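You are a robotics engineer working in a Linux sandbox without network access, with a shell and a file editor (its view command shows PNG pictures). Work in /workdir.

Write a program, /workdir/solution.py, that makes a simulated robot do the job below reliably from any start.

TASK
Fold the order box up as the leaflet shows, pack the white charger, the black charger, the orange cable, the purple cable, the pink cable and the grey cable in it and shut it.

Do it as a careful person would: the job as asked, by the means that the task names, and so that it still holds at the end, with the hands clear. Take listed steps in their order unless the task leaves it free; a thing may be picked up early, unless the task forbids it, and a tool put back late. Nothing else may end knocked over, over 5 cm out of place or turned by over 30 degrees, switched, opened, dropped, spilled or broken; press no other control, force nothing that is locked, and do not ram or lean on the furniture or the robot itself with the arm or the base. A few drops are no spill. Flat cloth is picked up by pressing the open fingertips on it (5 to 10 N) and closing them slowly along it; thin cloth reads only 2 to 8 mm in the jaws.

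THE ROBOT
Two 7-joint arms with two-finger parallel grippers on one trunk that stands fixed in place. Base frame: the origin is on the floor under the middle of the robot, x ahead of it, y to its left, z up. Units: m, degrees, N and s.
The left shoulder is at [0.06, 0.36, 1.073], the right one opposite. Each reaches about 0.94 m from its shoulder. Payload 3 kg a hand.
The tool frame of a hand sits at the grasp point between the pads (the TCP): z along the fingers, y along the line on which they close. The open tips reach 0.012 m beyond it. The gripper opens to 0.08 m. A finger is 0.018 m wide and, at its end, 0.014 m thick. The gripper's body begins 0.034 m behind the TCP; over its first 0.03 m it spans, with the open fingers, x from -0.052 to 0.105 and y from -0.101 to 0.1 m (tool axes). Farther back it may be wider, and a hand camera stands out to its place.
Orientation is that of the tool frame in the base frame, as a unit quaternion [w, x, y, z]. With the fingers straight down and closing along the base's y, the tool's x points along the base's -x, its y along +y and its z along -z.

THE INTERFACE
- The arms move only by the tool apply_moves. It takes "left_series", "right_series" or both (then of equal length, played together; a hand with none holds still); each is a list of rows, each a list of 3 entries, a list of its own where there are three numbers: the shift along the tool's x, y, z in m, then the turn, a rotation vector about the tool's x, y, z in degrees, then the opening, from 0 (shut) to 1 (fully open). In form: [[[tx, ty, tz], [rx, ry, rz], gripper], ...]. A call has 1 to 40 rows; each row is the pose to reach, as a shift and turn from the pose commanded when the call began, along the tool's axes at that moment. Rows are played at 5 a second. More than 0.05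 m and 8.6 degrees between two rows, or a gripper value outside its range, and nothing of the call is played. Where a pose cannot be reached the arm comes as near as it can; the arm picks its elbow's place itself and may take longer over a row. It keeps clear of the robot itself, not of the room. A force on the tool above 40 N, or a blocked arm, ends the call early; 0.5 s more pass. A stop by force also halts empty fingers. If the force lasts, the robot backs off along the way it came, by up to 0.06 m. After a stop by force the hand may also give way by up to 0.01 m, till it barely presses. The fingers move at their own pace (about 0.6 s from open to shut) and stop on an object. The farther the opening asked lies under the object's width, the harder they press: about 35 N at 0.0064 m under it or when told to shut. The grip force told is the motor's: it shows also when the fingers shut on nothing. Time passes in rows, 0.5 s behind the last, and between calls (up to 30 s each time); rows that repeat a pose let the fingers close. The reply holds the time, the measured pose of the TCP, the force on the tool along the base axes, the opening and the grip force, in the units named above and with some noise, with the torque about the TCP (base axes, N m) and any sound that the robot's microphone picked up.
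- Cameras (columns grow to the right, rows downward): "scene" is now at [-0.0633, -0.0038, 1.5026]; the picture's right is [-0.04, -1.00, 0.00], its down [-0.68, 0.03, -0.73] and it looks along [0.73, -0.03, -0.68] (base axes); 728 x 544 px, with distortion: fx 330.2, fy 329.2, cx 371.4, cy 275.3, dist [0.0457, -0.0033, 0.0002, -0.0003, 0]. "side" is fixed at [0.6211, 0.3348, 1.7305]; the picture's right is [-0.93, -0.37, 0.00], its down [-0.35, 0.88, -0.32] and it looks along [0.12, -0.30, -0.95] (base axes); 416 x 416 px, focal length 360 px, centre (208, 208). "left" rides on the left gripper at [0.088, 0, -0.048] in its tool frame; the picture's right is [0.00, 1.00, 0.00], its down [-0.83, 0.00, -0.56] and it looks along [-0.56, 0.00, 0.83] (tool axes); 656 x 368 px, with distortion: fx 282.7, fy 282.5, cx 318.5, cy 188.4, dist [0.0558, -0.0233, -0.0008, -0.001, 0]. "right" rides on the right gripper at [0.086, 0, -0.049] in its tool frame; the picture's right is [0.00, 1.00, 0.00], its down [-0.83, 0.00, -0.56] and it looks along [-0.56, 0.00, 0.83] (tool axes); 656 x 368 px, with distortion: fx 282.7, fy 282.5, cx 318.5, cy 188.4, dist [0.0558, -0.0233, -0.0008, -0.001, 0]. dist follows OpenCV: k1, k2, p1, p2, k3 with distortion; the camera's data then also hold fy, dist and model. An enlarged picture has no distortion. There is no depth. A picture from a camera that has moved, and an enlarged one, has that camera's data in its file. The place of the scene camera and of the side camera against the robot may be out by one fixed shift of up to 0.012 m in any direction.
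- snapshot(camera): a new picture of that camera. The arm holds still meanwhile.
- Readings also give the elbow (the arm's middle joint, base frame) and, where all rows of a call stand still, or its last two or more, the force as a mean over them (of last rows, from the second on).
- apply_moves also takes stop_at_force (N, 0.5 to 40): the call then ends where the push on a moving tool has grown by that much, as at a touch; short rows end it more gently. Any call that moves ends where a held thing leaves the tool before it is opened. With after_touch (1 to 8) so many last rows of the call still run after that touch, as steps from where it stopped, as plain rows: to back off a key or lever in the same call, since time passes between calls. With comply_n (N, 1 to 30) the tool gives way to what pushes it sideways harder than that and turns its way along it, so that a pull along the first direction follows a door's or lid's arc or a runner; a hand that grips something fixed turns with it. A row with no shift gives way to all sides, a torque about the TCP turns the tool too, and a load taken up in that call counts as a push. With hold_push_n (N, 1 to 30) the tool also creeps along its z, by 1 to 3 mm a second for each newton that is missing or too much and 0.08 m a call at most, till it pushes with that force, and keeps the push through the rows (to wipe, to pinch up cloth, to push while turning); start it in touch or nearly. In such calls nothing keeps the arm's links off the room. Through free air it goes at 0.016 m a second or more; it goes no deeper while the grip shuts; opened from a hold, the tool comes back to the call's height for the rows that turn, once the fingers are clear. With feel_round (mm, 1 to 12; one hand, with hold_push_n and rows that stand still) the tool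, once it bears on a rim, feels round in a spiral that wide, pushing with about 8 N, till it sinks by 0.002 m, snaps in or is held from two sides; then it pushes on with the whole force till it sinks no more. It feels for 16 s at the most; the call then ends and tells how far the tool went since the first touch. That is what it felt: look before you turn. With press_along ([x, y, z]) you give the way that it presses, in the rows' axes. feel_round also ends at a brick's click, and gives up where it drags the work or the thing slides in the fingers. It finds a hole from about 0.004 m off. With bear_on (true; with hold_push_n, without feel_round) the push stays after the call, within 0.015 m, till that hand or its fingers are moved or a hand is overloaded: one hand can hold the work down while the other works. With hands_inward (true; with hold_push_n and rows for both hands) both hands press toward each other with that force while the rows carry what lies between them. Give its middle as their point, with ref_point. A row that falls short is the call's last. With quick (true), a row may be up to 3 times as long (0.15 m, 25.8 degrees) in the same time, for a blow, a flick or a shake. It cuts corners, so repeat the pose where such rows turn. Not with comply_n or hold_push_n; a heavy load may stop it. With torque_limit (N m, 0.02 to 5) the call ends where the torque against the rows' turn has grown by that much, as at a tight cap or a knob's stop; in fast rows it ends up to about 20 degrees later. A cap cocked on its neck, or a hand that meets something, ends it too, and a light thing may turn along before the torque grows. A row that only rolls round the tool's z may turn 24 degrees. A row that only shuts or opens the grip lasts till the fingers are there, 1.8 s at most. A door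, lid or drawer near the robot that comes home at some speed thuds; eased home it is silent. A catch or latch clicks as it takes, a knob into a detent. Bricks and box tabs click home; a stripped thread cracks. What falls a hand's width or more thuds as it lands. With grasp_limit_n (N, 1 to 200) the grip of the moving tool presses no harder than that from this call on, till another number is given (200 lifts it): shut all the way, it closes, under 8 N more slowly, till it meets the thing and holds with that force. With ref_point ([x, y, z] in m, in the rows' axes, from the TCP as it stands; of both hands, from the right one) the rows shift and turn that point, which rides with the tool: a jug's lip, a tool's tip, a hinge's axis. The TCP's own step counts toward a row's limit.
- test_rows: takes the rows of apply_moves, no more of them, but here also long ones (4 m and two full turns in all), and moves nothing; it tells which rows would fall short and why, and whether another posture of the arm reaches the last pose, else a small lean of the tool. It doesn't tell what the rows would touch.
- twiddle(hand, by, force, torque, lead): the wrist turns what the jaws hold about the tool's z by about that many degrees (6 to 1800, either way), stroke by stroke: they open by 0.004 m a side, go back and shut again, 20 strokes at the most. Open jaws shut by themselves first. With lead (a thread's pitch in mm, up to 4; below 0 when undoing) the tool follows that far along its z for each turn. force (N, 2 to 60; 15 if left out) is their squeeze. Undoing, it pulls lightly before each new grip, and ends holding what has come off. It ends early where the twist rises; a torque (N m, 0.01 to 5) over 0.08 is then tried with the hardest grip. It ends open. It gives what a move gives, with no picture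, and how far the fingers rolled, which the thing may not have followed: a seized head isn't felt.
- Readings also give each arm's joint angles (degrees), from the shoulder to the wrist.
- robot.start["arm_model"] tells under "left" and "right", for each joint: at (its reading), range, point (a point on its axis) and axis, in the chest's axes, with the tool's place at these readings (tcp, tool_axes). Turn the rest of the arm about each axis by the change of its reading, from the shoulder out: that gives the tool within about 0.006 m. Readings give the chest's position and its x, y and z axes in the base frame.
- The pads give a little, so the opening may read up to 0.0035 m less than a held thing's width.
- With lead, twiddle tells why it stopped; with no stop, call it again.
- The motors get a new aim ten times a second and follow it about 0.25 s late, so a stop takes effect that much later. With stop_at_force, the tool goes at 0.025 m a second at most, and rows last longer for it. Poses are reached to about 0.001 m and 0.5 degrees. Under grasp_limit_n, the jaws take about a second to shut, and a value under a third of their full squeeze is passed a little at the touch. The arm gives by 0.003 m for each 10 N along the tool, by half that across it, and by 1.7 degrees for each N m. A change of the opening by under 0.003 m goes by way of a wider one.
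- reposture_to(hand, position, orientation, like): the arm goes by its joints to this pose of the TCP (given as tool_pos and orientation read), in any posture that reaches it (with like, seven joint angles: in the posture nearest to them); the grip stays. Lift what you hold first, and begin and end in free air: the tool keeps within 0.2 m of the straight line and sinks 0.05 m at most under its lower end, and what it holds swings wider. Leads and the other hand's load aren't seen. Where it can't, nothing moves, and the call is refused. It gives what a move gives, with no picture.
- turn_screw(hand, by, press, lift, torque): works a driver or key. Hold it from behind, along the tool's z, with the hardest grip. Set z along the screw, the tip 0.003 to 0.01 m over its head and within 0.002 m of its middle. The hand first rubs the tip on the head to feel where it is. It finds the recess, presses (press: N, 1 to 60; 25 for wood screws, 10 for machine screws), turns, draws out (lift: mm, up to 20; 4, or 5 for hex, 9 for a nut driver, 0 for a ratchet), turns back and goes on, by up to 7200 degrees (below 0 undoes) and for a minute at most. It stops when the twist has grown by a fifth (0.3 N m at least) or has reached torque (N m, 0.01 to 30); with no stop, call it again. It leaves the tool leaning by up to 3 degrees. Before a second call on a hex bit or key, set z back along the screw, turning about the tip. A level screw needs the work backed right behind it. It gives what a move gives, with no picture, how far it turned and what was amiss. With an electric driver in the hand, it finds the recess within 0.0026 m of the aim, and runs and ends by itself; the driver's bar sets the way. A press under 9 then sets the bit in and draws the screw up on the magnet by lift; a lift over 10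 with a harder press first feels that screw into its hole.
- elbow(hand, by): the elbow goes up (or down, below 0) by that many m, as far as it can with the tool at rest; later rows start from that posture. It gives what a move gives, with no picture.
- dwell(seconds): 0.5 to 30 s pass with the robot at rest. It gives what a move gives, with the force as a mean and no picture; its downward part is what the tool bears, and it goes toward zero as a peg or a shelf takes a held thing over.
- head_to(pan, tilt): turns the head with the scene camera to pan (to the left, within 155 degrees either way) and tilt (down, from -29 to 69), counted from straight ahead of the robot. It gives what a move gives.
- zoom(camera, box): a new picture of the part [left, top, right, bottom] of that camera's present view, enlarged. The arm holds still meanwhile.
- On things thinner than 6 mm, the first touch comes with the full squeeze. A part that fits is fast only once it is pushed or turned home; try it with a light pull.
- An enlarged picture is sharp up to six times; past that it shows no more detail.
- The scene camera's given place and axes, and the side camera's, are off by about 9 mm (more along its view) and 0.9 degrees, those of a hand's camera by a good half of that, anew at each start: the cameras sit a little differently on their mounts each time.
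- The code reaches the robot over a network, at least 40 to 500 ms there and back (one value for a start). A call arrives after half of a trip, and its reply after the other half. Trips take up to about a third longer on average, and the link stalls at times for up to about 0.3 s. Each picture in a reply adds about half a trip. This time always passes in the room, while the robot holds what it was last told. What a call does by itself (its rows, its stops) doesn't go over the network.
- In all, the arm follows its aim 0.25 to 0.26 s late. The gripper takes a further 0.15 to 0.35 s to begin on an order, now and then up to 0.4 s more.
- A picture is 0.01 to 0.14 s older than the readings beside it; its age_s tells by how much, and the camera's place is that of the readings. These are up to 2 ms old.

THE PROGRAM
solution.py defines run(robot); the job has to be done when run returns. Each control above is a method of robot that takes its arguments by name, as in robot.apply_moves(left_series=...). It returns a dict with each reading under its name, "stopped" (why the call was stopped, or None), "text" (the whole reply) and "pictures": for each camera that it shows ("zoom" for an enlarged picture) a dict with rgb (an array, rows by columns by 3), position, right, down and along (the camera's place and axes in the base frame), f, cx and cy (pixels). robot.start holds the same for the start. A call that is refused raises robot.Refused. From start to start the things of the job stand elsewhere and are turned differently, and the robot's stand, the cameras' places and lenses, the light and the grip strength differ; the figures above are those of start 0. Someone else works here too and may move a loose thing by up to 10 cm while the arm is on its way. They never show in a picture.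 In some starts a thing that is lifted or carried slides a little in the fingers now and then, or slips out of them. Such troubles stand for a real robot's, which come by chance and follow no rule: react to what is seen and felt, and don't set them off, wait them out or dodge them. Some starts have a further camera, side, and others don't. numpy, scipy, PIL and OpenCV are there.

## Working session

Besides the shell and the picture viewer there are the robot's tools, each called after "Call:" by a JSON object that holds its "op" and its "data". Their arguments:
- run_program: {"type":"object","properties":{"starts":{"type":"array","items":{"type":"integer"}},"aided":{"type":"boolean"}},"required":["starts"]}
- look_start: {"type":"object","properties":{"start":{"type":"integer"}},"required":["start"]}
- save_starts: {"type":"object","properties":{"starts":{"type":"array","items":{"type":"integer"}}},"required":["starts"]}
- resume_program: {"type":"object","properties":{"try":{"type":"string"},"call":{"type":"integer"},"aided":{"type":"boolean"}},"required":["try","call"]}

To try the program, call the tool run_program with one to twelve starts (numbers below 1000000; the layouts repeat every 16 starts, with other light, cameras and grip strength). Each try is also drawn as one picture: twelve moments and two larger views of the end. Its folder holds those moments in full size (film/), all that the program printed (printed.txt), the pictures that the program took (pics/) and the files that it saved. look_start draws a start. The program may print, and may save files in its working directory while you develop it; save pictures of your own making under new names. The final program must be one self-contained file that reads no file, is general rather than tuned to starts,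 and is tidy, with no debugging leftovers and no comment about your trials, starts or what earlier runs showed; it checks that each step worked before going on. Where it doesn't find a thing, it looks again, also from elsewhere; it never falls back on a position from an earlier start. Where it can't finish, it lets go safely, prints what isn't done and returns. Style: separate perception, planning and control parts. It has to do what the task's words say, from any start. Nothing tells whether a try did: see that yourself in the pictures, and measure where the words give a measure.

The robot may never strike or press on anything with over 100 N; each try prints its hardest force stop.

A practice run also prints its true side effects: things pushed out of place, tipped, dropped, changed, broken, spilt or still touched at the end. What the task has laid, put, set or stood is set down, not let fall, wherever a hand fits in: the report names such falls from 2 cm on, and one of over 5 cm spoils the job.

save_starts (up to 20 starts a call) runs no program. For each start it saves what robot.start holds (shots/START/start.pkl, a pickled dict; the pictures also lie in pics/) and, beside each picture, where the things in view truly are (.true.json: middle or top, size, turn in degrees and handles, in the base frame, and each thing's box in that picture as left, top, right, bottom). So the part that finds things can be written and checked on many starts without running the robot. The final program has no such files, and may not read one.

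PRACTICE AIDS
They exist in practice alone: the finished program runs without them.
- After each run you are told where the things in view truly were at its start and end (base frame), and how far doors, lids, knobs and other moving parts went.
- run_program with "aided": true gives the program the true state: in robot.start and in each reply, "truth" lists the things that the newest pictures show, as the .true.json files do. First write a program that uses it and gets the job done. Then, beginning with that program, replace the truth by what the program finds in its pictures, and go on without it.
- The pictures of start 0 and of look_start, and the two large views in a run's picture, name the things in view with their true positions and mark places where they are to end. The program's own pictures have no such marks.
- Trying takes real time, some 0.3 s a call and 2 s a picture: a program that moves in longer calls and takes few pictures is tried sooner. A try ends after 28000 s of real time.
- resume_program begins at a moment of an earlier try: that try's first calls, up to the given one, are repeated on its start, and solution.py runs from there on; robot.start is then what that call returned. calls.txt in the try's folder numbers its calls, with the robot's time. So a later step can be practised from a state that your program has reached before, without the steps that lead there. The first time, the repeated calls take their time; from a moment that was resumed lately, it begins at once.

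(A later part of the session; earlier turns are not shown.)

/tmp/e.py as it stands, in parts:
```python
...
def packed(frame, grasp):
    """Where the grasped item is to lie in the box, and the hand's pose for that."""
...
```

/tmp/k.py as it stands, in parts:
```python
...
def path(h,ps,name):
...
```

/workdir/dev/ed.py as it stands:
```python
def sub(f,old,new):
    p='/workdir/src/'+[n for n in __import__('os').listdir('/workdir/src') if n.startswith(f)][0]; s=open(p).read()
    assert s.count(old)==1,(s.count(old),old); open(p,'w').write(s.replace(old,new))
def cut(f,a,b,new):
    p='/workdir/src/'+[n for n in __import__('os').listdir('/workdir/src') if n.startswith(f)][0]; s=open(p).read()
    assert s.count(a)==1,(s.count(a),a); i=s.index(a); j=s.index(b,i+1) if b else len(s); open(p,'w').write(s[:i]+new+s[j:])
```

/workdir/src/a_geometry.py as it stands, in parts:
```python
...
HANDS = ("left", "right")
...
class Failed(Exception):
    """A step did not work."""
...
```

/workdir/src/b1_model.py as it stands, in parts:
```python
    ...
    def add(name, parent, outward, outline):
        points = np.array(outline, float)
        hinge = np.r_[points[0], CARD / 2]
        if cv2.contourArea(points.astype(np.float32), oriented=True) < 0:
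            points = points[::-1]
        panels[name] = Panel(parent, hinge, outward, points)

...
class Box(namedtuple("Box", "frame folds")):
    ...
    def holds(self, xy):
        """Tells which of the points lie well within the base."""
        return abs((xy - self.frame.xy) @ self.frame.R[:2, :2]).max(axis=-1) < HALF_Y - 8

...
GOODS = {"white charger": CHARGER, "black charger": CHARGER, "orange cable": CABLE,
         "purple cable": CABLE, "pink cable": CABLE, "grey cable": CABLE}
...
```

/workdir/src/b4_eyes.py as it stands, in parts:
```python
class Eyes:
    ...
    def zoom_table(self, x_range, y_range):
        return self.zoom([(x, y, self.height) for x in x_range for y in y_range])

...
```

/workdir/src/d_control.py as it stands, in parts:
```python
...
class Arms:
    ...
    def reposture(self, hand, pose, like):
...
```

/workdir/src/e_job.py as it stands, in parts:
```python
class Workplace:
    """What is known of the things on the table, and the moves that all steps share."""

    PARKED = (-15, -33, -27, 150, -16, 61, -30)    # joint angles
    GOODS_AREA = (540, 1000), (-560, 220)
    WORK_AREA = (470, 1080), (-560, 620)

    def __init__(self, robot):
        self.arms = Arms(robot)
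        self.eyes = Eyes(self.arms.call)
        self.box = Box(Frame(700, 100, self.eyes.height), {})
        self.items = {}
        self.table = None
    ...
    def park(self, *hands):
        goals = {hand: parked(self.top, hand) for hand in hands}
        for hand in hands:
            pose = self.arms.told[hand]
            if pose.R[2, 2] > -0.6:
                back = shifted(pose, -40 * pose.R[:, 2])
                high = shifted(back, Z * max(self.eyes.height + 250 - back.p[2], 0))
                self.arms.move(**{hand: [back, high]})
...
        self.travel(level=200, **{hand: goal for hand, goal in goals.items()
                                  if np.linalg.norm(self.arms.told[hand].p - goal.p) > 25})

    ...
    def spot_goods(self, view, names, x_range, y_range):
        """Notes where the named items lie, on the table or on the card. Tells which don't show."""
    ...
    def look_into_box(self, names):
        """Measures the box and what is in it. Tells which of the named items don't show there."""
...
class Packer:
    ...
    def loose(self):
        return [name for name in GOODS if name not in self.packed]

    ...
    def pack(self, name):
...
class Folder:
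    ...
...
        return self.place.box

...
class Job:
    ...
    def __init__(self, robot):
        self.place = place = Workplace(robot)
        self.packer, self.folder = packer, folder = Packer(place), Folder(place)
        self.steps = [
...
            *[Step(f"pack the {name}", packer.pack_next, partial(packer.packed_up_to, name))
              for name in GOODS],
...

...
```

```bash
        if not near or np.linalg.norm(near[0].xy - xy) > 90:
            raise Failed(f"the {name} cannot be grasped")
        self.put_aside(near[0].name, footprint(place.box))

    def pack(self, name):
        place = self.place
        slot = plan_slot(place.box.frame, GOODS[name], place.others(*self.loose()))
        inside = name in place.items and place.box.holds(place.items[name].xy)
        if slot.between is not None and not inside:
            path = spreading(place.box.frame, slot)
            place.travel(level=75, right=path[0])
            if place.feel("right", path[1]) < 5:
                self.arms.move(right=path[2:])
        for _ in range(4):
            grasp = self.aim(name, upright=True)
            if grasp or inside:
                break
            self.free(name)
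        if grasp:
            self.pick(grasp)
            if self.arms.gap("right") > grasp.width + 4:
                raise Failed(f"the {name} is held askew")
            item, pose = in_slot(place.box.frame, slot, grasp)
            if self.bring("right", pose) > 12:
                raise Failed(f"there is no room for the {name}")
            self.release("right", pose.gap)
            place.items[name] = item

    def is_packed(self, name):
        place = self.place
        if name in place.items and place.box.holds(place.items[name].xy):
            place.look_into_box([name, *sorted(self.packed)])
            self.packed.add(name)
        return name in self.packed

    def pack_the_rest(self):
        for name in self.loose():
            self.pack(name)
            self.is_packed(name)

    def all_packed(self):
        """What does not show in the box must not show on the table either."""
        place = self.place
        unseen = place.look_into_box(list(GOODS))
        place.park(*HANDS)
        if unseen:
            place.spot_goods(self.eyes.zoom_table(*place.GOODS_AREA), unseen, *place.GOODS_AREA)
        self.packed = {item.name for item in place.others() if place.box.holds(item.xy)}
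        return not self.loose()


class Folder:
    """Folds the box. Each step goes on from the folds as they were last seen."""

    SIDES = [("side", sx) for sx in SIGNS]
    WINGS = [("wing", sx) for sx in SIGNS]
    ALL_CAMERAS = (*HANDS, "scene")
    FRONTS = [{"front": 90, "rim": 80, "inner": 100, **both("side", 89)},
              {"front": 50, "rim": 40, "inner": 35, **both("side", 76)},
              {"front": 0, "rim": 30, "inner": 3, **both("side", 76)},
              {"front": 0, "rim": 0, "inner": 0, **both("side", 76)}]
    LIDS = [{"back": 90, "lid": 66, **both("wing", 87)},
            {"back": 50, "lid": 35, **both("wing", 52)},
            {"back": 28, "lid": 4, **both("wing", 52)}]

    # Postures in which the joints have room for the whole of a fold.
    AT_FLAP = (-30, 40, 20, 145, 91, 76, -100)
    AT_WING = {"left": (-45, 35, 35, 135, 60, 80, -30), "right": (-4, 31, 8, 139, 92, 85, -32)}
    AT_LID = {"left": (-50, 35, 35, 135, 48, 80, -100), "right": (0, 33, 19, 154, 126, 85, -120)}
    ON_TOP = (-15, 16, 43, 125, -36, 22, -54)

    def __init__(self, place):
        self.place, self.arms = place, place.arms
        self.tabs_home = False
        self.front_presses = 0

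    @property
    def box(self):
        return self.place.box

    @property
    def frame(self):
        return self.place.box.frame

    def expect(self, folds, frame=None):
        self.place.box = Box(frame or self.frame, self.box.folds).folded(folds)

    def holds(self, hand, layers=1):
        return abs(self.arms.gap(hand) - layers * CARD) < 1.8

    def level(self, hand, pose, like):
        """Brings a hand that points down into the level posture, above the pose."""
        if self.arms.told[hand].R[2, 2] < -0.6:
            self.arms.reposture(hand, pose._replace(p=np.r_[pose.p[:2], max(
                pose.p[2] + 100, self.frame.origin[2] + 150)]), like)

    def slide_blank(self):
        """Slides the blank to where both hands reach all of it."""
        place, arms, goal = self.place, self.arms, folding_place(self.place.table)
        place.travel(**at_ends(self.frame, 110, 8))
        place.see_box()
        start = self.frame
        arms.move(step=25, **together([at_ends(start, 12, 8)]))
        arms.move(step=4, settle=2, **together(
            [at_ends(start, OVER_TABLE, out) for out in (8, 8, 2, 0, -2)]))
        arms.move(step=10, swing=2.5, settle=1, **together(
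            [at_ends(start.blend(goal, share), OVER_TABLE, -2) for share in np.linspace(0, 1, 9)]))
        self.expect({}, goal)
        arms.move(step=3, **together([at_ends(goal, 1, 4), at_ends(goal, 8, 8)]))

    def blank_in_place(self):
        self.place.travel(**at_ends(self.frame, 110, 8))
        self.place.see_box(reach=30)
        return self.frame.near(folding_place(self.place.table), 12, 4)

    def look_from_ends(self, hinges=(), options=()):
        self.place.travel(level=80, **{hand: pressing(self.frame, hand, 100) for hand in HANDS})
        self.place.see_box(hinges=hinges, options=options, reach=25)

    def raise_sides(self):
        place, arms, frame = self.place, self.arms, self.frame
        for hand, holder in (("right", "left"), ("left", "right")):
            hinge = ("side", SIDE[hand])
            if self.box.angle(hinge) > 58:
                continue
            path = raise_side(frame, hand, self.box.angle(hinge))
            place.travel(level=70, **{hand: path[0], holder: on_base(frame, holder, 70)})
            arms.move(step=20, **{hand: path[1:2], holder: [on_base(frame, holder, 12)]})
            arms.move(step=4, settle=1, **{holder: [on_base(frame, holder, -9)]})
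            arms.move(step=9, **{hand: path[2:11]})
            arms.move(step=9, **{hand: path[11:]})
            arms.move(step=4, **{holder: [on_base(frame, holder, 8)]})
            self.expect({hinge: 75, **{("ear", SIDE[hand], sy): -3 for sy in SIGNS}})

    def sides_stand(self):
        self.look_from_ends(self.SIDES)
        return min(map(self.box.angle, self.SIDES)) > 58

    def fold_ears(self, sy):
        arms, frame = self.arms, self.frame
        holder, hand = HANDS[::-sy]
        arms.move(step=25, **{holder: [pressing(frame, holder, 12)]})
        arms.move(step=4, settle=1, **{holder: [pressing(frame, holder, -2.5)]})
        for sx in SIGNS:
            if self.box.angle(("ear", sx, sy)) <= 75:
                path = fold_ear(frame, sx, sy)
                arms.move(settle=1, **{hand: path[:1]})
                arms.move(step=9, swing=8.4, **{hand: path[1:]})
                self.expect({("ear", sx, sy): 91})
        arms.move(step=4, **{holder: [pressing(frame, holder, 8)]})

    def ears_in(self, sy):
        ears = [("ear", sx, sy) for sx in SIGNS]
        self.look_from_ends(self.SIDES + ears)
        return min(map(self.box.angle, ears)) > 75

    def fold_front(self):
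        arms, frame, clicks = self.arms, self.frame, self.arms.clicks
        hold = bridge(frame)
        arms.move(left=hold[:2], right=[behind_front(frame, -197, z, -5) for z in (70, 40)])
        arms.move(step=3, settle=2, left=hold[2:])
        if self.box.angle("rim") < 20:
            arms.move(step=15, right=[behind_front(frame, -197, 12, -5)])
            arms.move(step=3, settle=2, right=[behind_front(frame, -196, ON_TABLE, -5)])
            arms.move(right=crease_rim(frame))
            arms.move(step=12, right=[behind_front(frame, -150, 75, 25),
                                      behind_front(frame, -195, 70, 0, 30)])
        arms.move(step=20, settle=1, right=[behind_front(frame, -195, 12, 0, 30)])
        arms.move(step=6, right=roll_front(frame))
        arms.move(left=[hold[0], frame.down(0, 130, 70, -90, FULL_GAP, about_x=-25)])
        arms.move(step=4, settle=2, right=[astride_front(frame, -67, -89, 27),
                                           astride_front(frame, -65, -89, 18)])
        arms.move(step=4, settle=5, right=[frame.down(0, -82, 18)])
        if self.holds("right", layers=3):
            arms.grip(right=0, settle=4, grasp_limit_n=9)
            for z in (6, -2, -5, -7, -9, -11):
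                if arms.clicks < clicks + 2:
                    arms.move(step=4, settle=2, right=[frame.down(0, -82, z)])
            self.front_presses += 1
            self.tabs_home = arms.clicks >= clicks + 2 or self.front_presses > 1
        arms.grip(right=24, grasp_limit_n=200)
        arms.move(step=10, right=[frame.down(0, -83, z, gap=24) for z in (18, 80)])

    def front_locked(self):
        self.look_from_ends(options=self.FRONTS)
        return self.tabs_home and self.box.angle("front") > 80

    def hold_tray(self):
        """Grips the front wall, and brings the box to the place for packing."""
        place, arms, goal = self.place, self.arms, packing_place(self.place.table)
        start = self.frame
        place.park("left")
        place.travel(level=75, right=holding_front(start, 30, 75))
        arms.move(step=12, settle=1, right=[holding_front(start, 30)])
        arms.grip(right=0, settle=4)
        if not self.holds("right", layers=3):
            raise Failed("the front wall is not in the fingers")
        arms.move(step=15, swing=4, settle=2, right=[
            holding_front(start.blend(goal, share), 0, 23) for share in np.linspace(0.1, 1, 10)])
        self.expect({}, goal)
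        place.see_box(["scene"])

    def leave_tray(self):
        self.arms.grip(right=30)
        self.arms.move(right=[holding_front(self.frame, 30, 90),
                              self.frame.down(-200, -20, 200, gap=60)])

    def keep_in_place(self):
        if not self.frame.near(packing_place(self.place.table), 25, 7):
            self.hold_tray()
            self.leave_tray()

    def crease_lid(self):
        self.hold_tray()
        arms, frame = self.arms, self.frame
        back, lid, flap = map(self.box.angle, ("back", "lid", "flap"))
        ready = at_flap(frame, back, lid, flap, 50, 50)
        self.level("left", ready, self.AT_FLAP)
        arms.move(step=25, settle=1, left=[ready, at_flap(frame, back, lid, flap, 50)])
        arms.grip(left=0, settle=4)
        if not self.holds("left"):
            raise Failed("the flap is not in the fingers")
        self.expect({"flap": 25})
        arms.move(left=crease_back_and_flap(frame, back, flap))
        if self.holds("left"):
            self.expect({"back": 27, "lid": 4, "flap": 58})
        arms.move(left=[at_flap(frame, 48, 1, 63, 24)] * 4 + [at_flap(frame, 48, 1, 63, 24, 110)])
        self.leave_tray()

    def lid_creased(self):
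        self.place.see_box(["scene"], ["back"])
        return self.box.angle("flap") > 45

    def crease_wings(self):
        self.keep_in_place()
        arms, box = self.arms, self.box
        for hand in HANDS:
            self.level(hand, at_wing(box, hand, 0, 60, 100), self.AT_WING[hand])
        aside = arms.told["left"]._replace(p=box.frame.to_base([230, 230, 180]))
        arms.move(settle=1, left=[aside, at_wing(box, "left", 0, 60, 60)],
                  right=[at_wing(box, "right", 0, 60, 60)])
        self.place.see_box(self.ALL_CAMERAS, ["back"])
        box = self.box
        angles = {hand: box.angle(("wing", side)) for hand, side in SIDE.items()}
        arms.move(step=25, settle=1, **{hand: [at_wing(box, hand, angle, 60, out) for out in (60, 0)]
                                        for hand, angle in angles.items()})
        arms.grip(left=0, right=0, settle=4)
        if not all(map(self.holds, HANDS)):
            raise Failed("the wings are not in the fingers")
        for hand, angle in angles.items():
            arms.move(step=30, **{hand: crease_wing(box, hand, angle) + leave_wing(box, hand)})
            self.expect({("wing", SIDE[hand]): 51})

    def wings_creased(self):
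        self.place.park(*HANDS)
        self.place.see_box(["scene"], ["back"] + self.WINGS)
        return min(map(self.box.angle, self.WINGS)) > 35

    def swing_lid(self):
        place, arms = self.place, self.arms
        place.park(*HANDS)
        place.see_box(["scene"], ["back"])
        if self.box.angle("back") + self.box.angle("lid") < 100:
            self.keep_in_place()
        ready = clamping(self.frame, [(self.box.angle("back"), self.box.angle("lid"), 200, 0, 22)])
        for hand in HANDS:
            self.level(hand, ready[hand][0], self.AT_LID[hand])
        arms.move(settle=1, **ready)
        place.see_box(self.ALL_CAMERAS, ["back", "lid"] + self.WINGS)
        frame, back, lid = self.frame, self.box.angle("back"), self.box.angle("lid")
        arms.move(step=25, **clamping(frame, [(back, lid, 125, 0, 14)]))
        arms.move(step=5, settle=3, **clamping(frame, [
            (back, lid, 103, 0, 14), (back, lid, 88, 0, 22), (back, lid, 84, 0, 22)]))
        arms.move(step=12, settle=3, **swing_lid(self.box))
        self.expect(self.LIDS[0], frame.moved(0, -39))
        arms.move(step=10, **clamping(frame, [(90, 68, x, -40, 22) for x in (95, 120)]))
        arms.move(settle=1, **{hand: [Pose(frame.to_base([200 * side, 0, 250]), arms.told[hand].R, 0)]
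                               for hand, side in SIDE.items()})

    def wings_inside(self):
        self.place.see_box(self.ALL_CAMERAS, ["lid"] + self.WINGS, self.LIDS)
        return self.box.angle("back") > 80 and min(map(self.box.angle, self.WINGS)) > 72

    def tuck_flap(self):
        place, arms, frame = self.place, self.arms, self.frame
        aside = shifted(against_flap(frame, 24, 35, 30), -90 * frame.R[:, 0])
        self.expect(both("wing", 87))
        arms.reposture("left", on_top(frame, 23, 10, 170), self.ON_TOP)
        self.level("right", aside, self.AT_LID["right"])
        arms.move(settle=3, left=[on_top(frame, 23, 40, 80)], right=[aside])
        place.see_box(self.ALL_CAMERAS, ["lid"])
        frame = self.frame
        arms.move(step=25, left=[on_top(frame, 23, 6, 40), on_top(frame, 23, 6, 10)],
                  right=[against_flap(frame, 24, 35, 30), against_flap(frame, 24, 35, 10)])
        arms.move(step=4, settle=2, left=[on_top(frame, 21, 1)])
        arms.move(step=4, settle=2,
                  right=[against_flap(frame, 24 - a / 25, a) for a in range(35, 101, 5)])
        for slope in (18, 15, 12):
            arms.move(step=3, settle=2, left=[on_top(frame, slope, 0, -6)],
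                      right=[against_flap(frame, slope, 100, -1)])
        arms.move(step=12, right=[against_flap(frame, 12, 90, 25)])
        arms.move(right=[aside])
        short = place.feel("left", on_top(frame, 0, -1, -8), force=20)
        if short < 8:
            self.expect({"lid": 90, "flap": 90})
        arms.move(step=25, left=[on_top(frame, 0, 5, 10 + short), on_top(frame, 0, 30, 100)])

    def shut(self):
        self.place.park(*HANDS)
        self.place.see_box(["scene"], ["lid"])
        return self.box.angle("lid") > 84


Step = namedtuple("Step", "title act worked folds", defaults=[()])


class Job:
    """Takes the steps in their order, and goes on only when a step is seen to have worked."""

    TRIES = 6

    def __init__(self, robot):
        self.place = place = Workplace(robot)
        self.packer, self.folder = packer, folder = Packer(place), Folder(place)
        self.steps = [
            Step("find the things", place.survey, lambda: place.table is not None),
            Step("make room", packer.make_room, packer.room_made),
            Step("lay out the blank", folder.slide_blank, folder.blank_in_place),
            Step("raise the sides", folder.raise_sides, folder.sides_stand),
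            *[Step(f"fold in the {end} ears", partial(folder.fold_ears, sy),
                   partial(folder.ears_in, sy)) for end, sy in (("front", -1), ("back", 1))],
            Step("fold the front wall", folder.fold_front, folder.front_locked, folder.FRONTS),
            Step("crease the back wall and the flap", folder.crease_lid, folder.lid_creased),
            Step("crease the lid's wings", folder.crease_wings, folder.wings_creased),
            *[Step(f"pack the {name}", partial(packer.pack, name), partial(packer.is_packed, name))
              for name in GOODS],
            Step("see that all is packed", packer.pack_the_rest, packer.all_packed),
            Step("swing the lid over", folder.swing_lid, folder.wings_inside, folder.LIDS),
            Step("tuck in the flap", folder.tuck_flap, folder.shut)]

    def withdraw(self):
        """Sets down what is held, and takes the hands away."""
        with suppress(Slipped):
            self.packer.put_back()
        self.place.let_go()
        self.place.park(*HANDS)

    def recover(self, step):
        self.withdraw()
        if self.place.table is not None:
            self.place.find_box(step.folds)
            self.place.find_goods(self.packer.loose())

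    def attempt(self, step):
        upset = False
        for _ in range(self.TRIES):
            try:
                if upset:
                    self.recover(step)
                    if step.worked():
                        return True
                step.act()
                if step.worked():
                    return True
                upset = False
                print(f"Not done yet: {step.title}.")
            except Failed as trouble:
                upset = True
                print(f"Trouble while trying to {step.title}: {trouble}.")
        return False

    def run(self):
        while self.steps and self.attempt(self.steps[0]):
            del self.steps[0]
        if not self.steps:
            print("The box is folded, packed and shut.")
            return
        for _ in range(3):
            with suppress(Failed):
                self.withdraw()
                break
        print("Not done: " + "; ".join(step.title for step in self.steps) + ".")


def run(robot):
    Job(robot).run()
EOF
python3 - <<'EOF'
import sys; sys.path.insert(0,'/workdir/dev')
from ed import *
sub('a_','from copy import copy\n','from contextlib import suppress\nfrom copy import copy\n')
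sub('a_','class Frame:','''def around(xy, reach):
    return [(value - reach, value + reach) for value in xy]


class Frame:''')
sub('b4','''    def zoom_box(self, box):
        return self.zoom(np.concatenate(face_outlines(self.wide, box)))''','''    def zoom_box(self, box, options=()):
        return self.zoom(np.concatenate([outline for folds in ({}, *options) for outline
                                         in face_outlines(self.wide, box.folded(folds))]))''')
sub('c1','def swept(box','''def on_card(box, item):
    return any(distances(item.xy[None], outline)[0] < 10
               for outline, height in footprint(box) if height < 2 * CARD)


def swept(box''')
p='/workdir/dev/dbg.py'; s=open(p).read()
s=s.replace("packed={n:tuple(i) for n,i in job.packer.packed.items()}","packed=set(job.packer.packed)")
s=s.replace("def dbg_attempt(self,title,step):\n","def dbg_attempt(self,step):\n    title=step.title\n").replace("_attempt(self,title,step)","_attempt(self,step)")
s=s.replace("titles=[t for t,_ in job.steps]","titles=[t.title for t in job.steps]")
s=s.replace("job.packer.packed={n:Item(*i) for n,i in d['packed'].items()};","job.packer.packed=set(d['packed']); p.items.update({n:Item(*i) for n,i in d['packed'].items()} if isinstance(d['packed'],dict) else {});")
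s=s.replace("    log('    ITEMS',s); return f","    if names: log('    ITEMS',view.camera[0]+'C'*(view.ground is CARD_GROUND),s)\n    return f")
open(p,'w').write(s)
EOF
dev/mk; grep -h 'park.* l:.*J' runs/057_start16/log.txt | head -3; python3 -c "
import pickle;d=pickle.load(open('runs/057_start16/v004_scene.pkl','rb'));print(d['reply']['left_joint angles'],d['reply']['right_joint angles'])
d=pickle.load(open('runs/057_start16/v143_left.pkl','rb'));print(d['reply']['left_joint angles'],d['reply']['right_joint angles'])"
```

```text
151 t380 park:1304 B639,47,70 LS=89 LBE=91 RBE=89 BW=30 LID=2 LW=50 RW=50 FL=58 | l:433,486,312 F0,0,1 g0.0 J-16,-33,-27,150,-16,61,-30
[-16.1, -33.5, -25.9, 149.2, -15.8, 62.5, -30.7] [-19.4, -32.8, -22.7, 149.4, -13.7, 62.0, -32.3]
[-49.1, 51.2, 32.9, 117.4, 38.3, 86.1, -28.8] [-15.3, 37.8, 33.2, 154.8, 125.4, 78.0, -75.3]
```

```bash
cd /workdir; python3 - <<'EOF'
import sys; sys.path.insert(0,'/workdir/dev')
from ed import *
sub('e_','''    # joints of the right arm
    MIRRORED = (1, -1, -1, 1, -1, 1, -1)
''','''    # joint angles
''')
sub('e_','''                like = np.multiply(self.PARKED, self.MIRRORED if hand == "left" else 1)
                self.arms.reposture(hand, goals[hand], like)''','''                self.arms.reposture(hand, goals[hand], self.PARKED)''')
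cut('e_','''            place.items[name] = item

    def is_packed''','class Folder','''            place.items[name] = item
        elif not inside:
            raise Failed(f"the {name} cannot be grasped")
        self.packed.add(name)

    def pack_next(self):
        self.pack(self.loose()[0])

    def packed_up_to(self, name):
        """What has been packed and does not show in the box is looked for on the table."""
        place, names = self.place, list(GOODS)
        unseen = place.look_into_box(sorted(self.packed))
        if unseen:
            place.park(*HANDS)
            view = self.eyes.zoom_table(*place.GOODS_AREA)
            hidden = place.spot_goods(view, unseen, *place.GOODS_AREA)
            self.packed -= {other for other in unseen
                            if other not in hidden and not place.box.holds(place.items[other].xy)}
        return self.packed.issuperset(names[:names.index(name) + 1])


''')
sub('e_','''partial(packer.pack, name), partial(packer.is_packed, name))''','''packer.pack_next, partial(packer.packed_up_to, name))''')
sub('e_','''            Step("see that all is packed", packer.pack_the_rest, packer.all_packed),
''','')
sub('e_','''    def pack(self, name):
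        place = self.place
''','''    def pack(self, name):
        """An item that has dropped into the box is set right, where the fingers fit round it."""
        place = self.place
''')
EOF
dev/mk
```

```text
(no output)
```

Call:
{"op": "run_program", "data": {"starts": [25,26,27,28,29,30,31,35], "aided": true}}

```text
start 25: the program ran to its end; ended at 789 s after 319 calls; force stops 0; side effects: none; picture: runs/059_start25/film.png
truly, at the start (base frame, m): order box middle [0.695, 0.227, 0.741], turned -22.0 degrees; white charger middle [0.816, -0.101, 0.752], turned -56.0 degrees; order box inside top [0.696, 0.228, 0.743], turned -22.0 degrees; black charger middle [0.613, -0.188, 0.752], turned 154.0 degrees; orange cable middle [0.852, 0.0, 0.749], turned 84.0 degrees; purple cable middle [0.648, -0.05, 0.749], turned 171.0 degrees; pink cable middle [0.841, -0.229, 0.749], turned 25.0 degrees; grey cable middle [0.561, 0.004, 0.749], turned 110.0 degrees; order box left side middle [0.587, 0.27, 0.741], turned to 0.0 degrees (shut 90.0, open 0.0); order box front wall middle [0.654, 0.123, 0.741], turned to -0.0 degrees (shut 90.0, open 0.0); order box left front ear middle [0.545, 0.165, 0.741], turned to -0.0 degrees (shut 90.0, open 0.0); order box back wall middle [0.736, 0.331, 0.741], turned to -0.0 degrees (shut 90.0, open 0.0); order box left back ear middle [0.628, 0.373, 0.741], turned to 0.0 degrees (shut 90.0, open 0.0); order box wall top middle [0.643, 0.096, 0.741], turned to -0.0 degrees (shut 90.0, open 0.0); order box inner wall middle [0.633, 0.07, 0.741], turned to -0.0 degrees (shut 90.0, open 0.0); order box right side middle [0.803, 0.184, 0.741], turned to 0.0 degrees (shut 90.0, open 0.0)
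truly, at the end (base frame, m): order box middle [0.683, 0.031, 0.741], turned 71.0 degrees; white charger middle [0.737, 0.074, 0.755], turned -17.0 degrees; order box inside top [0.682, 0.032, 0.743], turned 71.0 degrees; black charger middle [0.662, 0.099, 0.755], turned 160.0 degrees; orange cable middle [0.7, -0.038, 0.752], turned -19.0 degrees; purple cable middle [0.625, -0.016, 0.752], turned 160.0 degrees; pink cable middle [0.718, 0.017, 0.752], turned -19.0 degrees; grey cable middle [0.643, 0.042, 0.752], turned -19.0 degrees
truly, parts that move: order box left side turns from 90 (shut) to 0 (open) degrees: 0 at the start, -0.1 to 89.4 on the way, 89.4 at the end; order box front wall turns from 90 (shut) to 0 (open) degrees: -0 at the start, -0.1 to 90.3 on the way, 89.6 at the end; order box left front ear turns from 90 (shut) to 0 (open) degrees: -0 at the start, -2.8 to 132.2 on the way, 89.6 at the end; order box back wall turns from 90 (shut) to 0 (open) degrees: -0 at the start, -0.7 to 90.5 on the way, 90.4 at the end; order box left back ear turns from 90 (shut) to 0 (open) degrees: 0 at the start, -2.8 to 134.7 on the way, 89.9 at the end; order box wall top turns from 90 (shut) to 0 (open) degrees: -0 at the start, -0.2 to 80.4 on the way, 77.5 at the end; order box inner wall turns from 90 (shut) to 0 (open) degrees: -0 at the start, -0 to 113.6 on the way, 101.5 at the end; order box right side turns from 90 (shut) to 0 (open) degrees: 0 at the start, 0 to 89.4 on the way, 89.4 at the end
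Trouble while trying to make room: the white charger is not in the fingers.
The box is folded, packed and shut.

start 26: the program ran to its end; ended at 627 s after 267 calls; force stops 0; side effects: none; picture: runs/059_start26/film.png
truly, at the start (base frame, m): order box middle [0.681, -0.045, 0.741], turned 0.0 degrees; white charger middle [0.688, -0.299, 0.752], turned 118.0 degrees; order box inside top [0.681, -0.043, 0.743], turned 0.0 degrees; black charger middle [0.863, -0.127, 0.752], turned -135.0 degrees; orange cable middle [0.602, -0.295, 0.749], turned -178.0 degrees; purple cable middle [0.838, -0.322, 0.749], turned 174.0 degrees; pink cable middle [0.866, -0.239, 0.749], turned -148.0 degrees; grey cable middle [0.668, -0.451, 0.749], turned 83.0 degrees; order box left front ear middle [0.565, -0.158, 0.741], turned to -0.0 degrees (shut 90.0, open 0.0); order box inner wall middle [0.682, -0.213, 0.741], turned to -0.0 degrees (shut 90.0, open 0.0); order box left back ear middle [0.564, 0.066, 0.741], turned to 0.0 degrees (shut 90.0, open 0.0); order box wall top middle [0.682, -0.185, 0.741], turned to -0.0 degrees (shut 90.0, open 0.0); order box left side middle [0.564, -0.045, 0.741], turned to 0.0 degrees (shut 90.0, open 0.0); order box left lid wing middle [0.573, 0.176, 0.741], turned to 0.0 degrees (shut 90.0, open 0.0); order box front wall middle [0.681, -0.157, 0.741], turned to -0.0 degrees (shut 90.0, open 0.0); order box back wall middle [0.68, 0.067, 0.741], turned to -0.0 degrees (shut 90.0, open 0.0)
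truly, at the end (base frame, m): order box middle [0.681, 0.031, 0.741], turned 70.0 degrees; white charger middle [0.733, 0.076, 0.755], turned 160.0 degrees; order box inside top [0.679, 0.032, 0.743], turned 70.0 degrees; black charger middle [0.661, 0.101, 0.755], turned 161.0 degrees; orange cable middle [0.694, -0.037, 0.752], turned 159.0 degrees; purple cable middle [0.621, -0.014, 0.752], turned 159.0 degrees; pink cable middle [0.713, 0.017, 0.752], turned 160.0 degrees; grey cable middle [0.641, 0.044, 0.752], turned 160.0 degrees
truly, parts that move: order box left front ear turns from 90 (shut) to 0 (open) degrees: -0 at the start, -0.8 to 131.6 on the way, 89.6 at the end; order box inner wall turns from 90 (shut) to 0 (open) degrees: -0 at the start, -0 to 114.1 on the way, 101.9 at the end; order box left back ear turns from 90 (shut) to 0 (open) degrees: 0 at the start, -0.7 to 133.8 on the way, 89.8 at the end; order box wall top turns from 90 (shut) to 0 (open) degrees: -0 at the start, -0.2 to 80 on the way, 77.1 at the end; order box left side turns from 90 (shut) to 0 (open) degrees: 0 at the start, -0.2 to 89.3 on the way, 89.3 at the end; order box left lid wing turns from 90 (shut) to 0 (open) degrees: 0 at the start, -0.2 to 102.2 on the way, 87.8 at the end; order box front wall turns from 90 (shut) to 0 (open) degrees: -0 at the start, -0.3 to 90.2 on the way, 89.6 at the end; order box back wall turns from 90 (shut) to 0 (open) degrees: -0 at the start, -1 to 90.5 on the way, 90.3 at the end
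The box is folded, packed and shut.

start 27: the program ran to its end; ended at 851 s after 310 calls; force stops 0; side effects: none; picture: runs/059_start27/film.png
truly, at the start (base frame, m): order box middle [0.707, 0.194, 0.741], turned 10.0 degrees; white charger middle [0.827, -0.046, 0.752], turned -102.0 degrees; order box inside top [0.707, 0.195, 0.743], turned 10.0 degrees; black charger middle [0.751, -0.24, 0.752], turned -174.0 degrees; orange cable middle [0.655, -0.274, 0.749], turned -1.0 degrees; purple cable middle [0.663, -0.134, 0.749], turned 25.0 degrees; pink cable middle [0.739, -0.051, 0.749], turned -28.0 degrees; grey cable middle [0.807, -0.14, 0.749], turned 133.0 degrees; order box left side middle [0.592, 0.173, 0.741], turned to 0.0 degrees (shut 90.0, open 0.0); order box left back ear middle [0.572, 0.282, 0.741], turned to 0.0 degrees (shut 90.0, open 0.0); order box left front ear middle [0.613, 0.062, 0.741], turned to -0.0 degrees (shut 90.0, open 0.0); order box back wall middle [0.687, 0.304, 0.741], turned to -0.0 degrees (shut 90.0, open 0.0); order box front wall middle [0.727, 0.084, 0.741], turned to -0.0 degrees (shut 90.0, open 0.0); order box left lid wing middle [0.562, 0.393, 0.741], turned to 0.0 degrees (shut 90.0, open 0.0); order box wall top middle [0.732, 0.056, 0.741], turned to -0.0 degrees (shut 90.0, open 0.0); order box inner wall middle [0.737, 0.028, 0.741], turned to -0.0 degrees (shut 90.0, open 0.0)
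truly, at the end (base frame, m): order box middle [0.688, 0.034, 0.741], turned 70.0 degrees; white charger middle [0.743, 0.079, 0.755], turned -17.0 degrees; order box inside top [0.686, 0.034, 0.743], turned 70.0 degrees; black charger middle [0.668, 0.106, 0.755], turned 162.0 degrees; orange cable middle [0.704, -0.033, 0.752], turned -18.0 degrees; purple cable middle [0.631, -0.007, 0.752], turned -19.0 degrees; pink cable middle [0.722, 0.022, 0.752], turned -19.0 degrees; grey cable middle [0.65, 0.047, 0.752], turned 161.0 degrees
truly, parts that move: order box left side turns from 90 (shut) to 0 (open) degrees: 0 at the start, -0.1 to 89.3 on the way, 89.3 at the end; order box left back ear turns from 90 (shut) to 0 (open) degrees: 0 at the start, -1.3 to 134.1 on the way, 89.8 at the end; order box left front ear turns from 90 (shut) to 0 (open) degrees: -0 at the start, -1.3 to 132.8 on the way, 89.6 at the end; order box back wall turns from 90 (shut) to 0 (open) degrees: -0 at the start, -0.7 to 90.5 on the way, 90.3 at the end; order box front wall turns from 90 (shut) to 0 (open) degrees: -0 at the start, -0.1 to 90 on the way, 89.5 at the end; order box left lid wing turns from 90 (shut) to 0 (open) degrees: 0 at the start, -0.3 to 103.1 on the way, 87.8 at the end; order box wall top turns from 90 (shut) to 0 (open) degrees: -0 at the start, -0.2 to 80.6 on the way, 78.1 at the end; order box inner wall turns from 90 (shut) to 0 (open) degrees: -0 at the start, -0 to 110.8 on the way, 100.9 at the end
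Trouble while trying to pack the white charger: the white charger is not in the fingers.
The box is folded, packed and shut.

start 28: the program ran to its end; ended at 707 s after 288 calls; force stops 0; side effects: none; picture: runs/059_start28/film.png
truly, at the start (base frame, m): order box middle [0.716, 0.138, 0.741], turned -11.0 degrees; white charger middle [0.743, -0.122, 0.752], turned 16.0 degrees; order box inside top [0.716, 0.139, 0.743], turned -11.0 degrees; black charger middle [0.644, -0.263, 0.752], turned 28.0 degrees; orange cable middle [0.723, -0.342, 0.749], turned -127.0 degrees; purple cable middle [0.923, -0.193, 0.749], turned -92.0 degrees; pink cable middle [0.848, -0.086, 0.749], turned -160.0 degrees; grey cable middle [0.65, -0.171, 0.749], turned -129.0 degrees; order box left front ear middle [0.58, 0.048, 0.741], turned to -0.0 degrees (shut 90.0, open 0.0); order box left side middle [0.601, 0.159, 0.741], turned to 0.0 degrees (shut 90.0, open 0.0); order box front wall middle [0.695, 0.028, 0.741], turned to -0.0 degrees (shut 90.0, open 0.0); order box wall top middle [0.69, 0.0, 0.741], turned to -0.0 degrees (shut 90.0, open 0.0); order box inner wall middle [0.685, -0.028, 0.741], turned to -0.0 degrees (shut 90.0, open 0.0); order box left back ear middle [0.621, 0.268, 0.741], turned to 0.0 degrees (shut 90.0, open 0.0); order box back wall middle [0.736, 0.247, 0.741], turned to -0.0 degrees (shut 90.0, open 0.0); order box right front ear middle [0.81, 0.006, 0.741], turned to -0.0 degrees (shut 90.0, open 0.0)
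truly, at the end (base frame, m): order box middle [0.68, 0.031, 0.741], turned 70.0 degrees; white charger middle [0.735, 0.073, 0.755], turned -20.0 degrees; order box inside top [0.678, 0.032, 0.743], turned 70.0 degrees; black charger middle [0.662, 0.099, 0.755], turned -19.0 degrees; orange cable middle [0.694, -0.039, 0.752], turned 161.0 degrees; purple cable middle [0.621, -0.011, 0.752], turned 159.0 degrees; pink cable middle [0.713, 0.016, 0.752], turned 160.0 degrees; grey cable middle [0.639, 0.043, 0.752], turned 159.0 degrees
truly, parts that move: order box left front ear turns from 90 (shut) to 0 (open) degrees: -0 at the start, -0.8 to 133 on the way, 89.6 at the end; order box left side turns from 90 (shut) to 0 (open) degrees: 0 at the start, -0.2 to 89.4 on the way, 89.4 at the end; order box front wall turns from 90 (shut) to 0 (open) degrees: -0 at the start, -0.1 to 90.7 on the way, 89.5 at the end; order box wall top turns from 90 (shut) to 0 (open) degrees: -0 at the start, -0.2 to 80.8 on the way, 77.9 at the end; order box inner wall turns from 90 (shut) to 0 (open) degrees: -0 at the start, -0 to 114.9 on the way, 101.1 at the end; order box left back ear turns from 90 (shut) to 0 (open) degrees: 0 at the start, -0.8 to 133.9 on the way, 89.8 at the end; order box back wall turns from 90 (shut) to 0 (open) degrees: -0 at the start, -1 to 90.5 on the way, 90.3 at the end; order box right front ear turns from 90 (shut) to 0 (open) degrees: -0 at the start, -6.5 to 117.1 on the way, 89.6 at the end
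The box is folded, packed and shut.

start 29: the program ran to its end; ended at 792 s after 297 calls; force stops 0; side effects: none; picture: runs/059_start29/film.png
truly, at the start (base frame, m): order box middle [0.679, 0.165, 0.741], turned 25.0 degrees; white charger middle [0.825, -0.024, 0.752], turned 155.0 degrees; order box inside top [0.678, 0.167, 0.743], turned 25.0 degrees; black charger middle [0.883, -0.102, 0.752], turned -139.0 degrees; orange cable middle [0.657, -0.086, 0.749], turned 162.0 degrees; purple cable middle [0.673, -0.197, 0.749], turned -159.0 degrees; pink cable middle [0.586, -0.206, 0.749], turned 110.0 degrees; grey cable middle [0.796, -0.274, 0.749], turned -61.0 degrees; order box back wall middle [0.631, 0.267, 0.741], turned to -0.0 degrees (shut 90.0, open 0.0); order box left back ear middle [0.526, 0.217, 0.741], turned to 0.0 degrees (shut 90.0, open 0.0); order box left side middle [0.573, 0.116, 0.741], turned to 0.0 degrees (shut 90.0, open 0.0); order box right back ear middle [0.737, 0.315, 0.741], turned to 0.0 degrees (shut 90.0, open 0.0); order box right side middle [0.784, 0.215, 0.741], turned to 0.0 degrees (shut 90.0, open 0.0); order box lid middle [0.586, 0.363, 0.741], turned to -0.0 degrees (shut 90.0, open 0.0); order box front wall middle [0.726, 0.064, 0.741], turned to -0.0 degrees (shut 90.0, open 0.0); order box left lid wing middle [0.489, 0.321, 0.741], turned to 0.0 degrees (shut 90.0, open 0.0)
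truly, at the end (base frame, m): order box middle [0.678, 0.034, 0.741], turned 70.0 degrees; white charger middle [0.732, 0.078, 0.755], turned 160.0 degrees; order box inside top [0.677, 0.035, 0.743], turned 70.0 degrees; black charger middle [0.66, 0.104, 0.755], turned 159.0 degrees; orange cable middle [0.692, -0.034, 0.752], turned -20.0 degrees; purple cable middle [0.621, -0.008, 0.752], turned 160.0 degrees; pink cable middle [0.713, 0.021, 0.752], turned 160.0 degrees
truly, parts that move: order box back wall turns from 90 (shut) to 0 (open) degrees: -0 at the start, -0.9 to 90.5 on the way, 90.3 at the end; order box left back ear turns from 90 (shut) to 0 (open) degrees: 0 at the start, -2.1 to 131.9 on the way, 89.8 at the end; order box left side turns from 90 (shut) to 0 (open) degrees: 0 at the start, -0.3 to 89.4 on the way, 89.4 at the end; order box right back ear turns from 90 (shut) to 0 (open) degrees: 0 at the start, -4.7 to 127.4 on the way, 89.8 at the end; order box right side turns from 90 (shut) to 0 (open) degrees: 0 at the start, 0 to 89.4 on the way, 89.4 at the end; order box lid turns from 90 (shut) to 0 (open) degrees: -0 at the start, -0 to 91.8 on the way, 91.8 at the end; order box front wall turns from 90 (shut) to 0 (open) degrees: -0 at the start, -0 to 90 on the way, 89.6 at the end; order box left lid wing turns from 90 (shut) to 0 (open) degrees: 0 at the start, -1.3 to 98.4 on the way, 87.9 at the end
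The box is folded, packed and shut.

start 30: the program ran to its end; ended at 770 s after 297 calls; force stops 0; side effects: none; picture: runs/059_start30/film.png
truly, at the start (base frame, m): order box middle [0.689, 0.154, 0.741], turned 26.0 degrees; white charger middle [0.901, -0.146, 0.752], turned -48.0 degrees; order box inside top [0.688, 0.156, 0.743], turned 26.0 degrees; black charger middle [0.646, -0.146, 0.752], turned -139.0 degrees; orange cable middle [0.798, -0.096, 0.749], turned -156.0 degrees; purple cable middle [0.71, -0.232, 0.749], turned -53.0 degrees; pink cable middle [0.835, -0.251, 0.749], turned -173.0 degrees; grey cable middle [0.875, -0.031, 0.749], turned -66.0 degrees; order box left side middle [0.584, 0.103, 0.741], turned to 0.0 degrees (shut 90.0, open 0.0); order box left back ear middle [0.536, 0.203, 0.741], turned to 0.0 degrees (shut 90.0, open 0.0); order box back wall middle [0.64, 0.255, 0.741], turned to -0.0 degrees (shut 90.0, open 0.0); order box left lid wing middle [0.496, 0.307, 0.741], turned to 0.0 degrees (shut 90.0, open 0.0); order box lid middle [0.593, 0.351, 0.741], turned to -0.0 degrees (shut 90.0, open 0.0); order box left front ear middle [0.634, 0.002, 0.741], turned to -0.0 degrees (shut 90.0, open 0.0); order box front wall middle [0.738, 0.054, 0.741], turned to -0.0 degrees (shut 90.0, open 0.0); order box right side middle [0.794, 0.206, 0.741], turned to 0.0 degrees (shut 90.0, open 0.0)
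truly, at the end (base frame, m): order box middle [0.678, 0.035, 0.741], turned 69.0 degrees; white charger middle [0.732, 0.077, 0.755], turned -20.0 degrees; order box inside top [0.676, 0.035, 0.743], turned 69.0 degrees; black charger middle [0.658, 0.105, 0.755], turned 159.0 degrees; orange cable middle [0.691, -0.034, 0.752], turned 160.0 degrees; purple cable middle [0.618, -0.005, 0.752], turned -21.0 degrees; pink cable middle [0.71, 0.02, 0.752], turned 159.0 degrees; grey cable middle [0.638, 0.048, 0.752], turned -21.0 degrees
truly, parts that move: order box left side turns from 90 (shut) to 0 (open) degrees: 0 at the start, -0.1 to 89.3 on the way, 89.3 at the end; order box left back ear turns from 90 (shut) to 0 (open) degrees: 0 at the start, -1.6 to 133.8 on the way, 89.9 at the end; order box back wall turns from 90 (shut) to 0 (open) degrees: -0 at the start, -1 to 90.5 on the way, 90.4 at the end; order box left lid wing turns from 90 (shut) to 0 (open) degrees: 0 at the start, -0.2 to 102.1 on the way, 87.8 at the end; order box lid turns from 90 (shut) to 0 (open) degrees: -0 at the start, -0 to 91 on the way, 91 at the end; order box left front ear turns from 90 (shut) to 0 (open) degrees: -0 at the start, -1.6 to 172 on the way, 89.6 at the end; order box front wall turns from 90 (shut) to 0 (open) degrees: -0 at the start, -0.1 to 90.7 on the way, 89.6 at the end; order box right side turns from 90 (shut) to 0 (open) degrees: 0 at the start, 0 to 89.3 on the way, 89.3 at the end
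The box is folded, packed and shut.

start 31: the program ran to its end; ended at 825 s after 324 calls; force stops 0; side effects: none; picture: runs/059_start31/film.png
truly, at the start (base frame, m): order box middle [0.673, 0.236, 0.741], turned -3.0 degrees; white charger middle [0.658, -0.037, 0.752], turned -133.0 degrees; order box inside top [0.673, 0.238, 0.743], turned -3.0 degrees; black charger middle [0.706, -0.199, 0.752], turned 160.0 degrees; orange cable middle [0.619, -0.123, 0.749], turned 150.0 degrees; purple cable middle [0.578, -0.016, 0.749], turned 82.0 degrees; pink cable middle [0.86, -0.05, 0.749], turned -108.0 degrees; grey cable middle [0.736, -0.054, 0.749], turned -68.0 degrees; order box left back ear middle [0.562, 0.353, 0.741], turned to 0.0 degrees (shut 90.0, open 0.0); order box left side middle [0.556, 0.241, 0.741], turned to 0.0 degrees (shut 90.0, open 0.0); order box back wall middle [0.678, 0.348, 0.741], turned to -0.0 degrees (shut 90.0, open 0.0); order box left lid wing middle [0.577, 0.462, 0.741], turned to 0.0 degrees (shut 90.0, open 0.0); order box left front ear middle [0.551, 0.129, 0.741], turned to -0.0 degrees (shut 90.0, open 0.0); order box lid middle [0.683, 0.454, 0.741], turned to 0.0 degrees (shut 90.0, open 0.0); order box front wall middle [0.668, 0.124, 0.741], turned to -0.0 degrees (shut 90.0, open 0.0); order box wall top middle [0.667, 0.096, 0.741], turned to -0.0 degrees (shut 90.0, open 0.0)
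truly, at the end (base frame, m): order box middle [0.679, 0.033, 0.741], turned 70.0 degrees; white charger middle [0.731, 0.077, 0.755], turned 161.0 degrees; order box inside top [0.678, 0.034, 0.743], turned 70.0 degrees; orange cable middle [0.692, -0.036, 0.752], turned 159.0 degrees; purple cable middle [0.617, -0.022, 0.752], turned -20.0 degrees; pink cable middle [0.713, 0.017, 0.752], turned 161.0 degrees; grey cable middle [0.638, 0.031, 0.752], turned 161.0 degrees
truly, parts that move: order box left back ear turns from 90 (shut) to 0 (open) degrees: 0 at the start, -3.1 to 135.8 on the way, 89.8 at the end; order box left side turns from 90 (shut) to 0 (open) degrees: 0 at the start, -0.2 to 89.3 on the way, 89.3 at the end; order box back wall turns from 90 (shut) to 0 (open) degrees: -0 at the start, -0.5 to 90.5 on the way, 90.3 at the end; order box left lid wing turns from 90 (shut) to 0 (open) degrees: 0 at the start, -0.1 to 102.4 on the way, 87.8 at the end; order box left front ear turns from 90 (shut) to 0 (open) degrees: -0 at the start, -3.1 to 132.7 on the way, 89.6 at the end; order box lid turns from 90 (shut) to 0 (open) degrees: 0 at the start, 0 to 91.3 on the way, 91.3 at the end; order box front wall turns from 90 (shut) to 0 (open) degrees: -0 at the start, -0.6 to 90.7 on the way, 89.5 at the end; order box wall top turns from 90 (shut) to 0 (open) degrees: -0 at the start, -0.2 to 80.5 on the way, 78.2 at the end
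Trouble while trying to pack the grey cable: stopped in row 20 (right hand): the held thing left the tool; the
The box is folded, packed and shut.

start 35: the program ran to its end; ended at 725 s after 307 calls; force stops 0; side effects: none; picture: runs/059_start35/film.png
truly, at the start (base frame, m): order box middle [0.667, 0.199, 0.741], turned 15.0 degrees; white charger middle [0.649, -0.103, 0.752], turned 89.0 degrees; order box inside top [0.667, 0.201, 0.743], turned 15.0 degrees; black charger middle [0.734, -0.161, 0.752], turned -172.0 degrees; orange cable middle [0.575, -0.068, 0.749], turned 19.0 degrees; purple cable middle [0.64, -0.221, 0.749], turned -27.0 degrees; pink cable middle [0.874, -0.061, 0.749], turned -123.0 degrees; grey cable middle [0.856, -0.151, 0.749], turned -60.0 degrees; order box back wall middle [0.639, 0.307, 0.741], turned to -0.0 degrees (shut 90.0, open 0.0); order box left back ear middle [0.526, 0.277, 0.741], turned to 0.0 degrees (shut 90.0, open 0.0); order box lid middle [0.612, 0.41, 0.741], turned to -0.0 degrees (shut 90.0, open 0.0); order box right back ear middle [0.752, 0.336, 0.741], turned to 0.0 degrees (shut 90.0, open 0.0); order box left side middle [0.554, 0.169, 0.741], turned to 0.0 degrees (shut 90.0, open 0.0); order box left lid wing middle [0.508, 0.386, 0.741], turned to 0.0 degrees (shut 90.0, open 0.0); order box right side middle [0.78, 0.228, 0.741], turned to 0.0 degrees (shut 90.0, open 0.0); order box right lid wing middle [0.714, 0.44, 0.741], turned to 0.0 degrees (shut 90.0, open 0.0)
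truly, at the end (base frame, m): order box middle [0.684, 0.034, 0.741], turned 70.0 degrees; white charger middle [0.739, 0.079, 0.755], turned -18.0 degrees; order box inside top [0.683, 0.035, 0.743], turned 70.0 degrees; black charger middle [0.662, 0.106, 0.755], turned 162.0 degrees; orange cable middle [0.699, -0.034, 0.752], turned -18.0 degrees; purple cable middle [0.627, -0.011, 0.752], turned -25.0 degrees; pink cable middle [0.719, 0.021, 0.752], turned 160.0 degrees; grey cable middle [0.646, 0.045, 0.752], turned -19.0 degrees
truly, parts that move: order box back wall turns from 90 (shut) to 0 (open) degrees: -0 at the start, -0.9 to 90.5 on the way, 90.3 at the end; order box left back ear turns from 90 (shut) to 0 (open) degrees: 0 at the start, -3.6 to 133.3 on the way, 89.8 at the end; order box lid turns from 90 (shut) to 0 (open) degrees: -0 at the start, -0 to 91.9 on the way, 91.9 at the end; order box right back ear turns from 90 (shut) to 0 (open) degrees: 0 at the start, -2.2 to 131.9 on the way, 90.2 at the end; order box left side turns from 90 (shut) to 0 (open) degrees: 0 at the start, -0.1 to 89.4 on the way, 89.4 at the end; order box left lid wing turns from 90 (shut) to 0 (open) degrees: 0 at the start, 0 to 101.9 on the way, 87.9 at the end; order box right side turns from 90 (shut) to 0 (open) degrees: 0 at the start, 0 to 89.4 on the way, 89.4 at the end; order box right lid wing turns from 90 (shut) to 0 (open) degrees: 0 at the start, -1.4 to 96.1 on the way, 87.9 at the end
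The box is folded, packed and shut.
```

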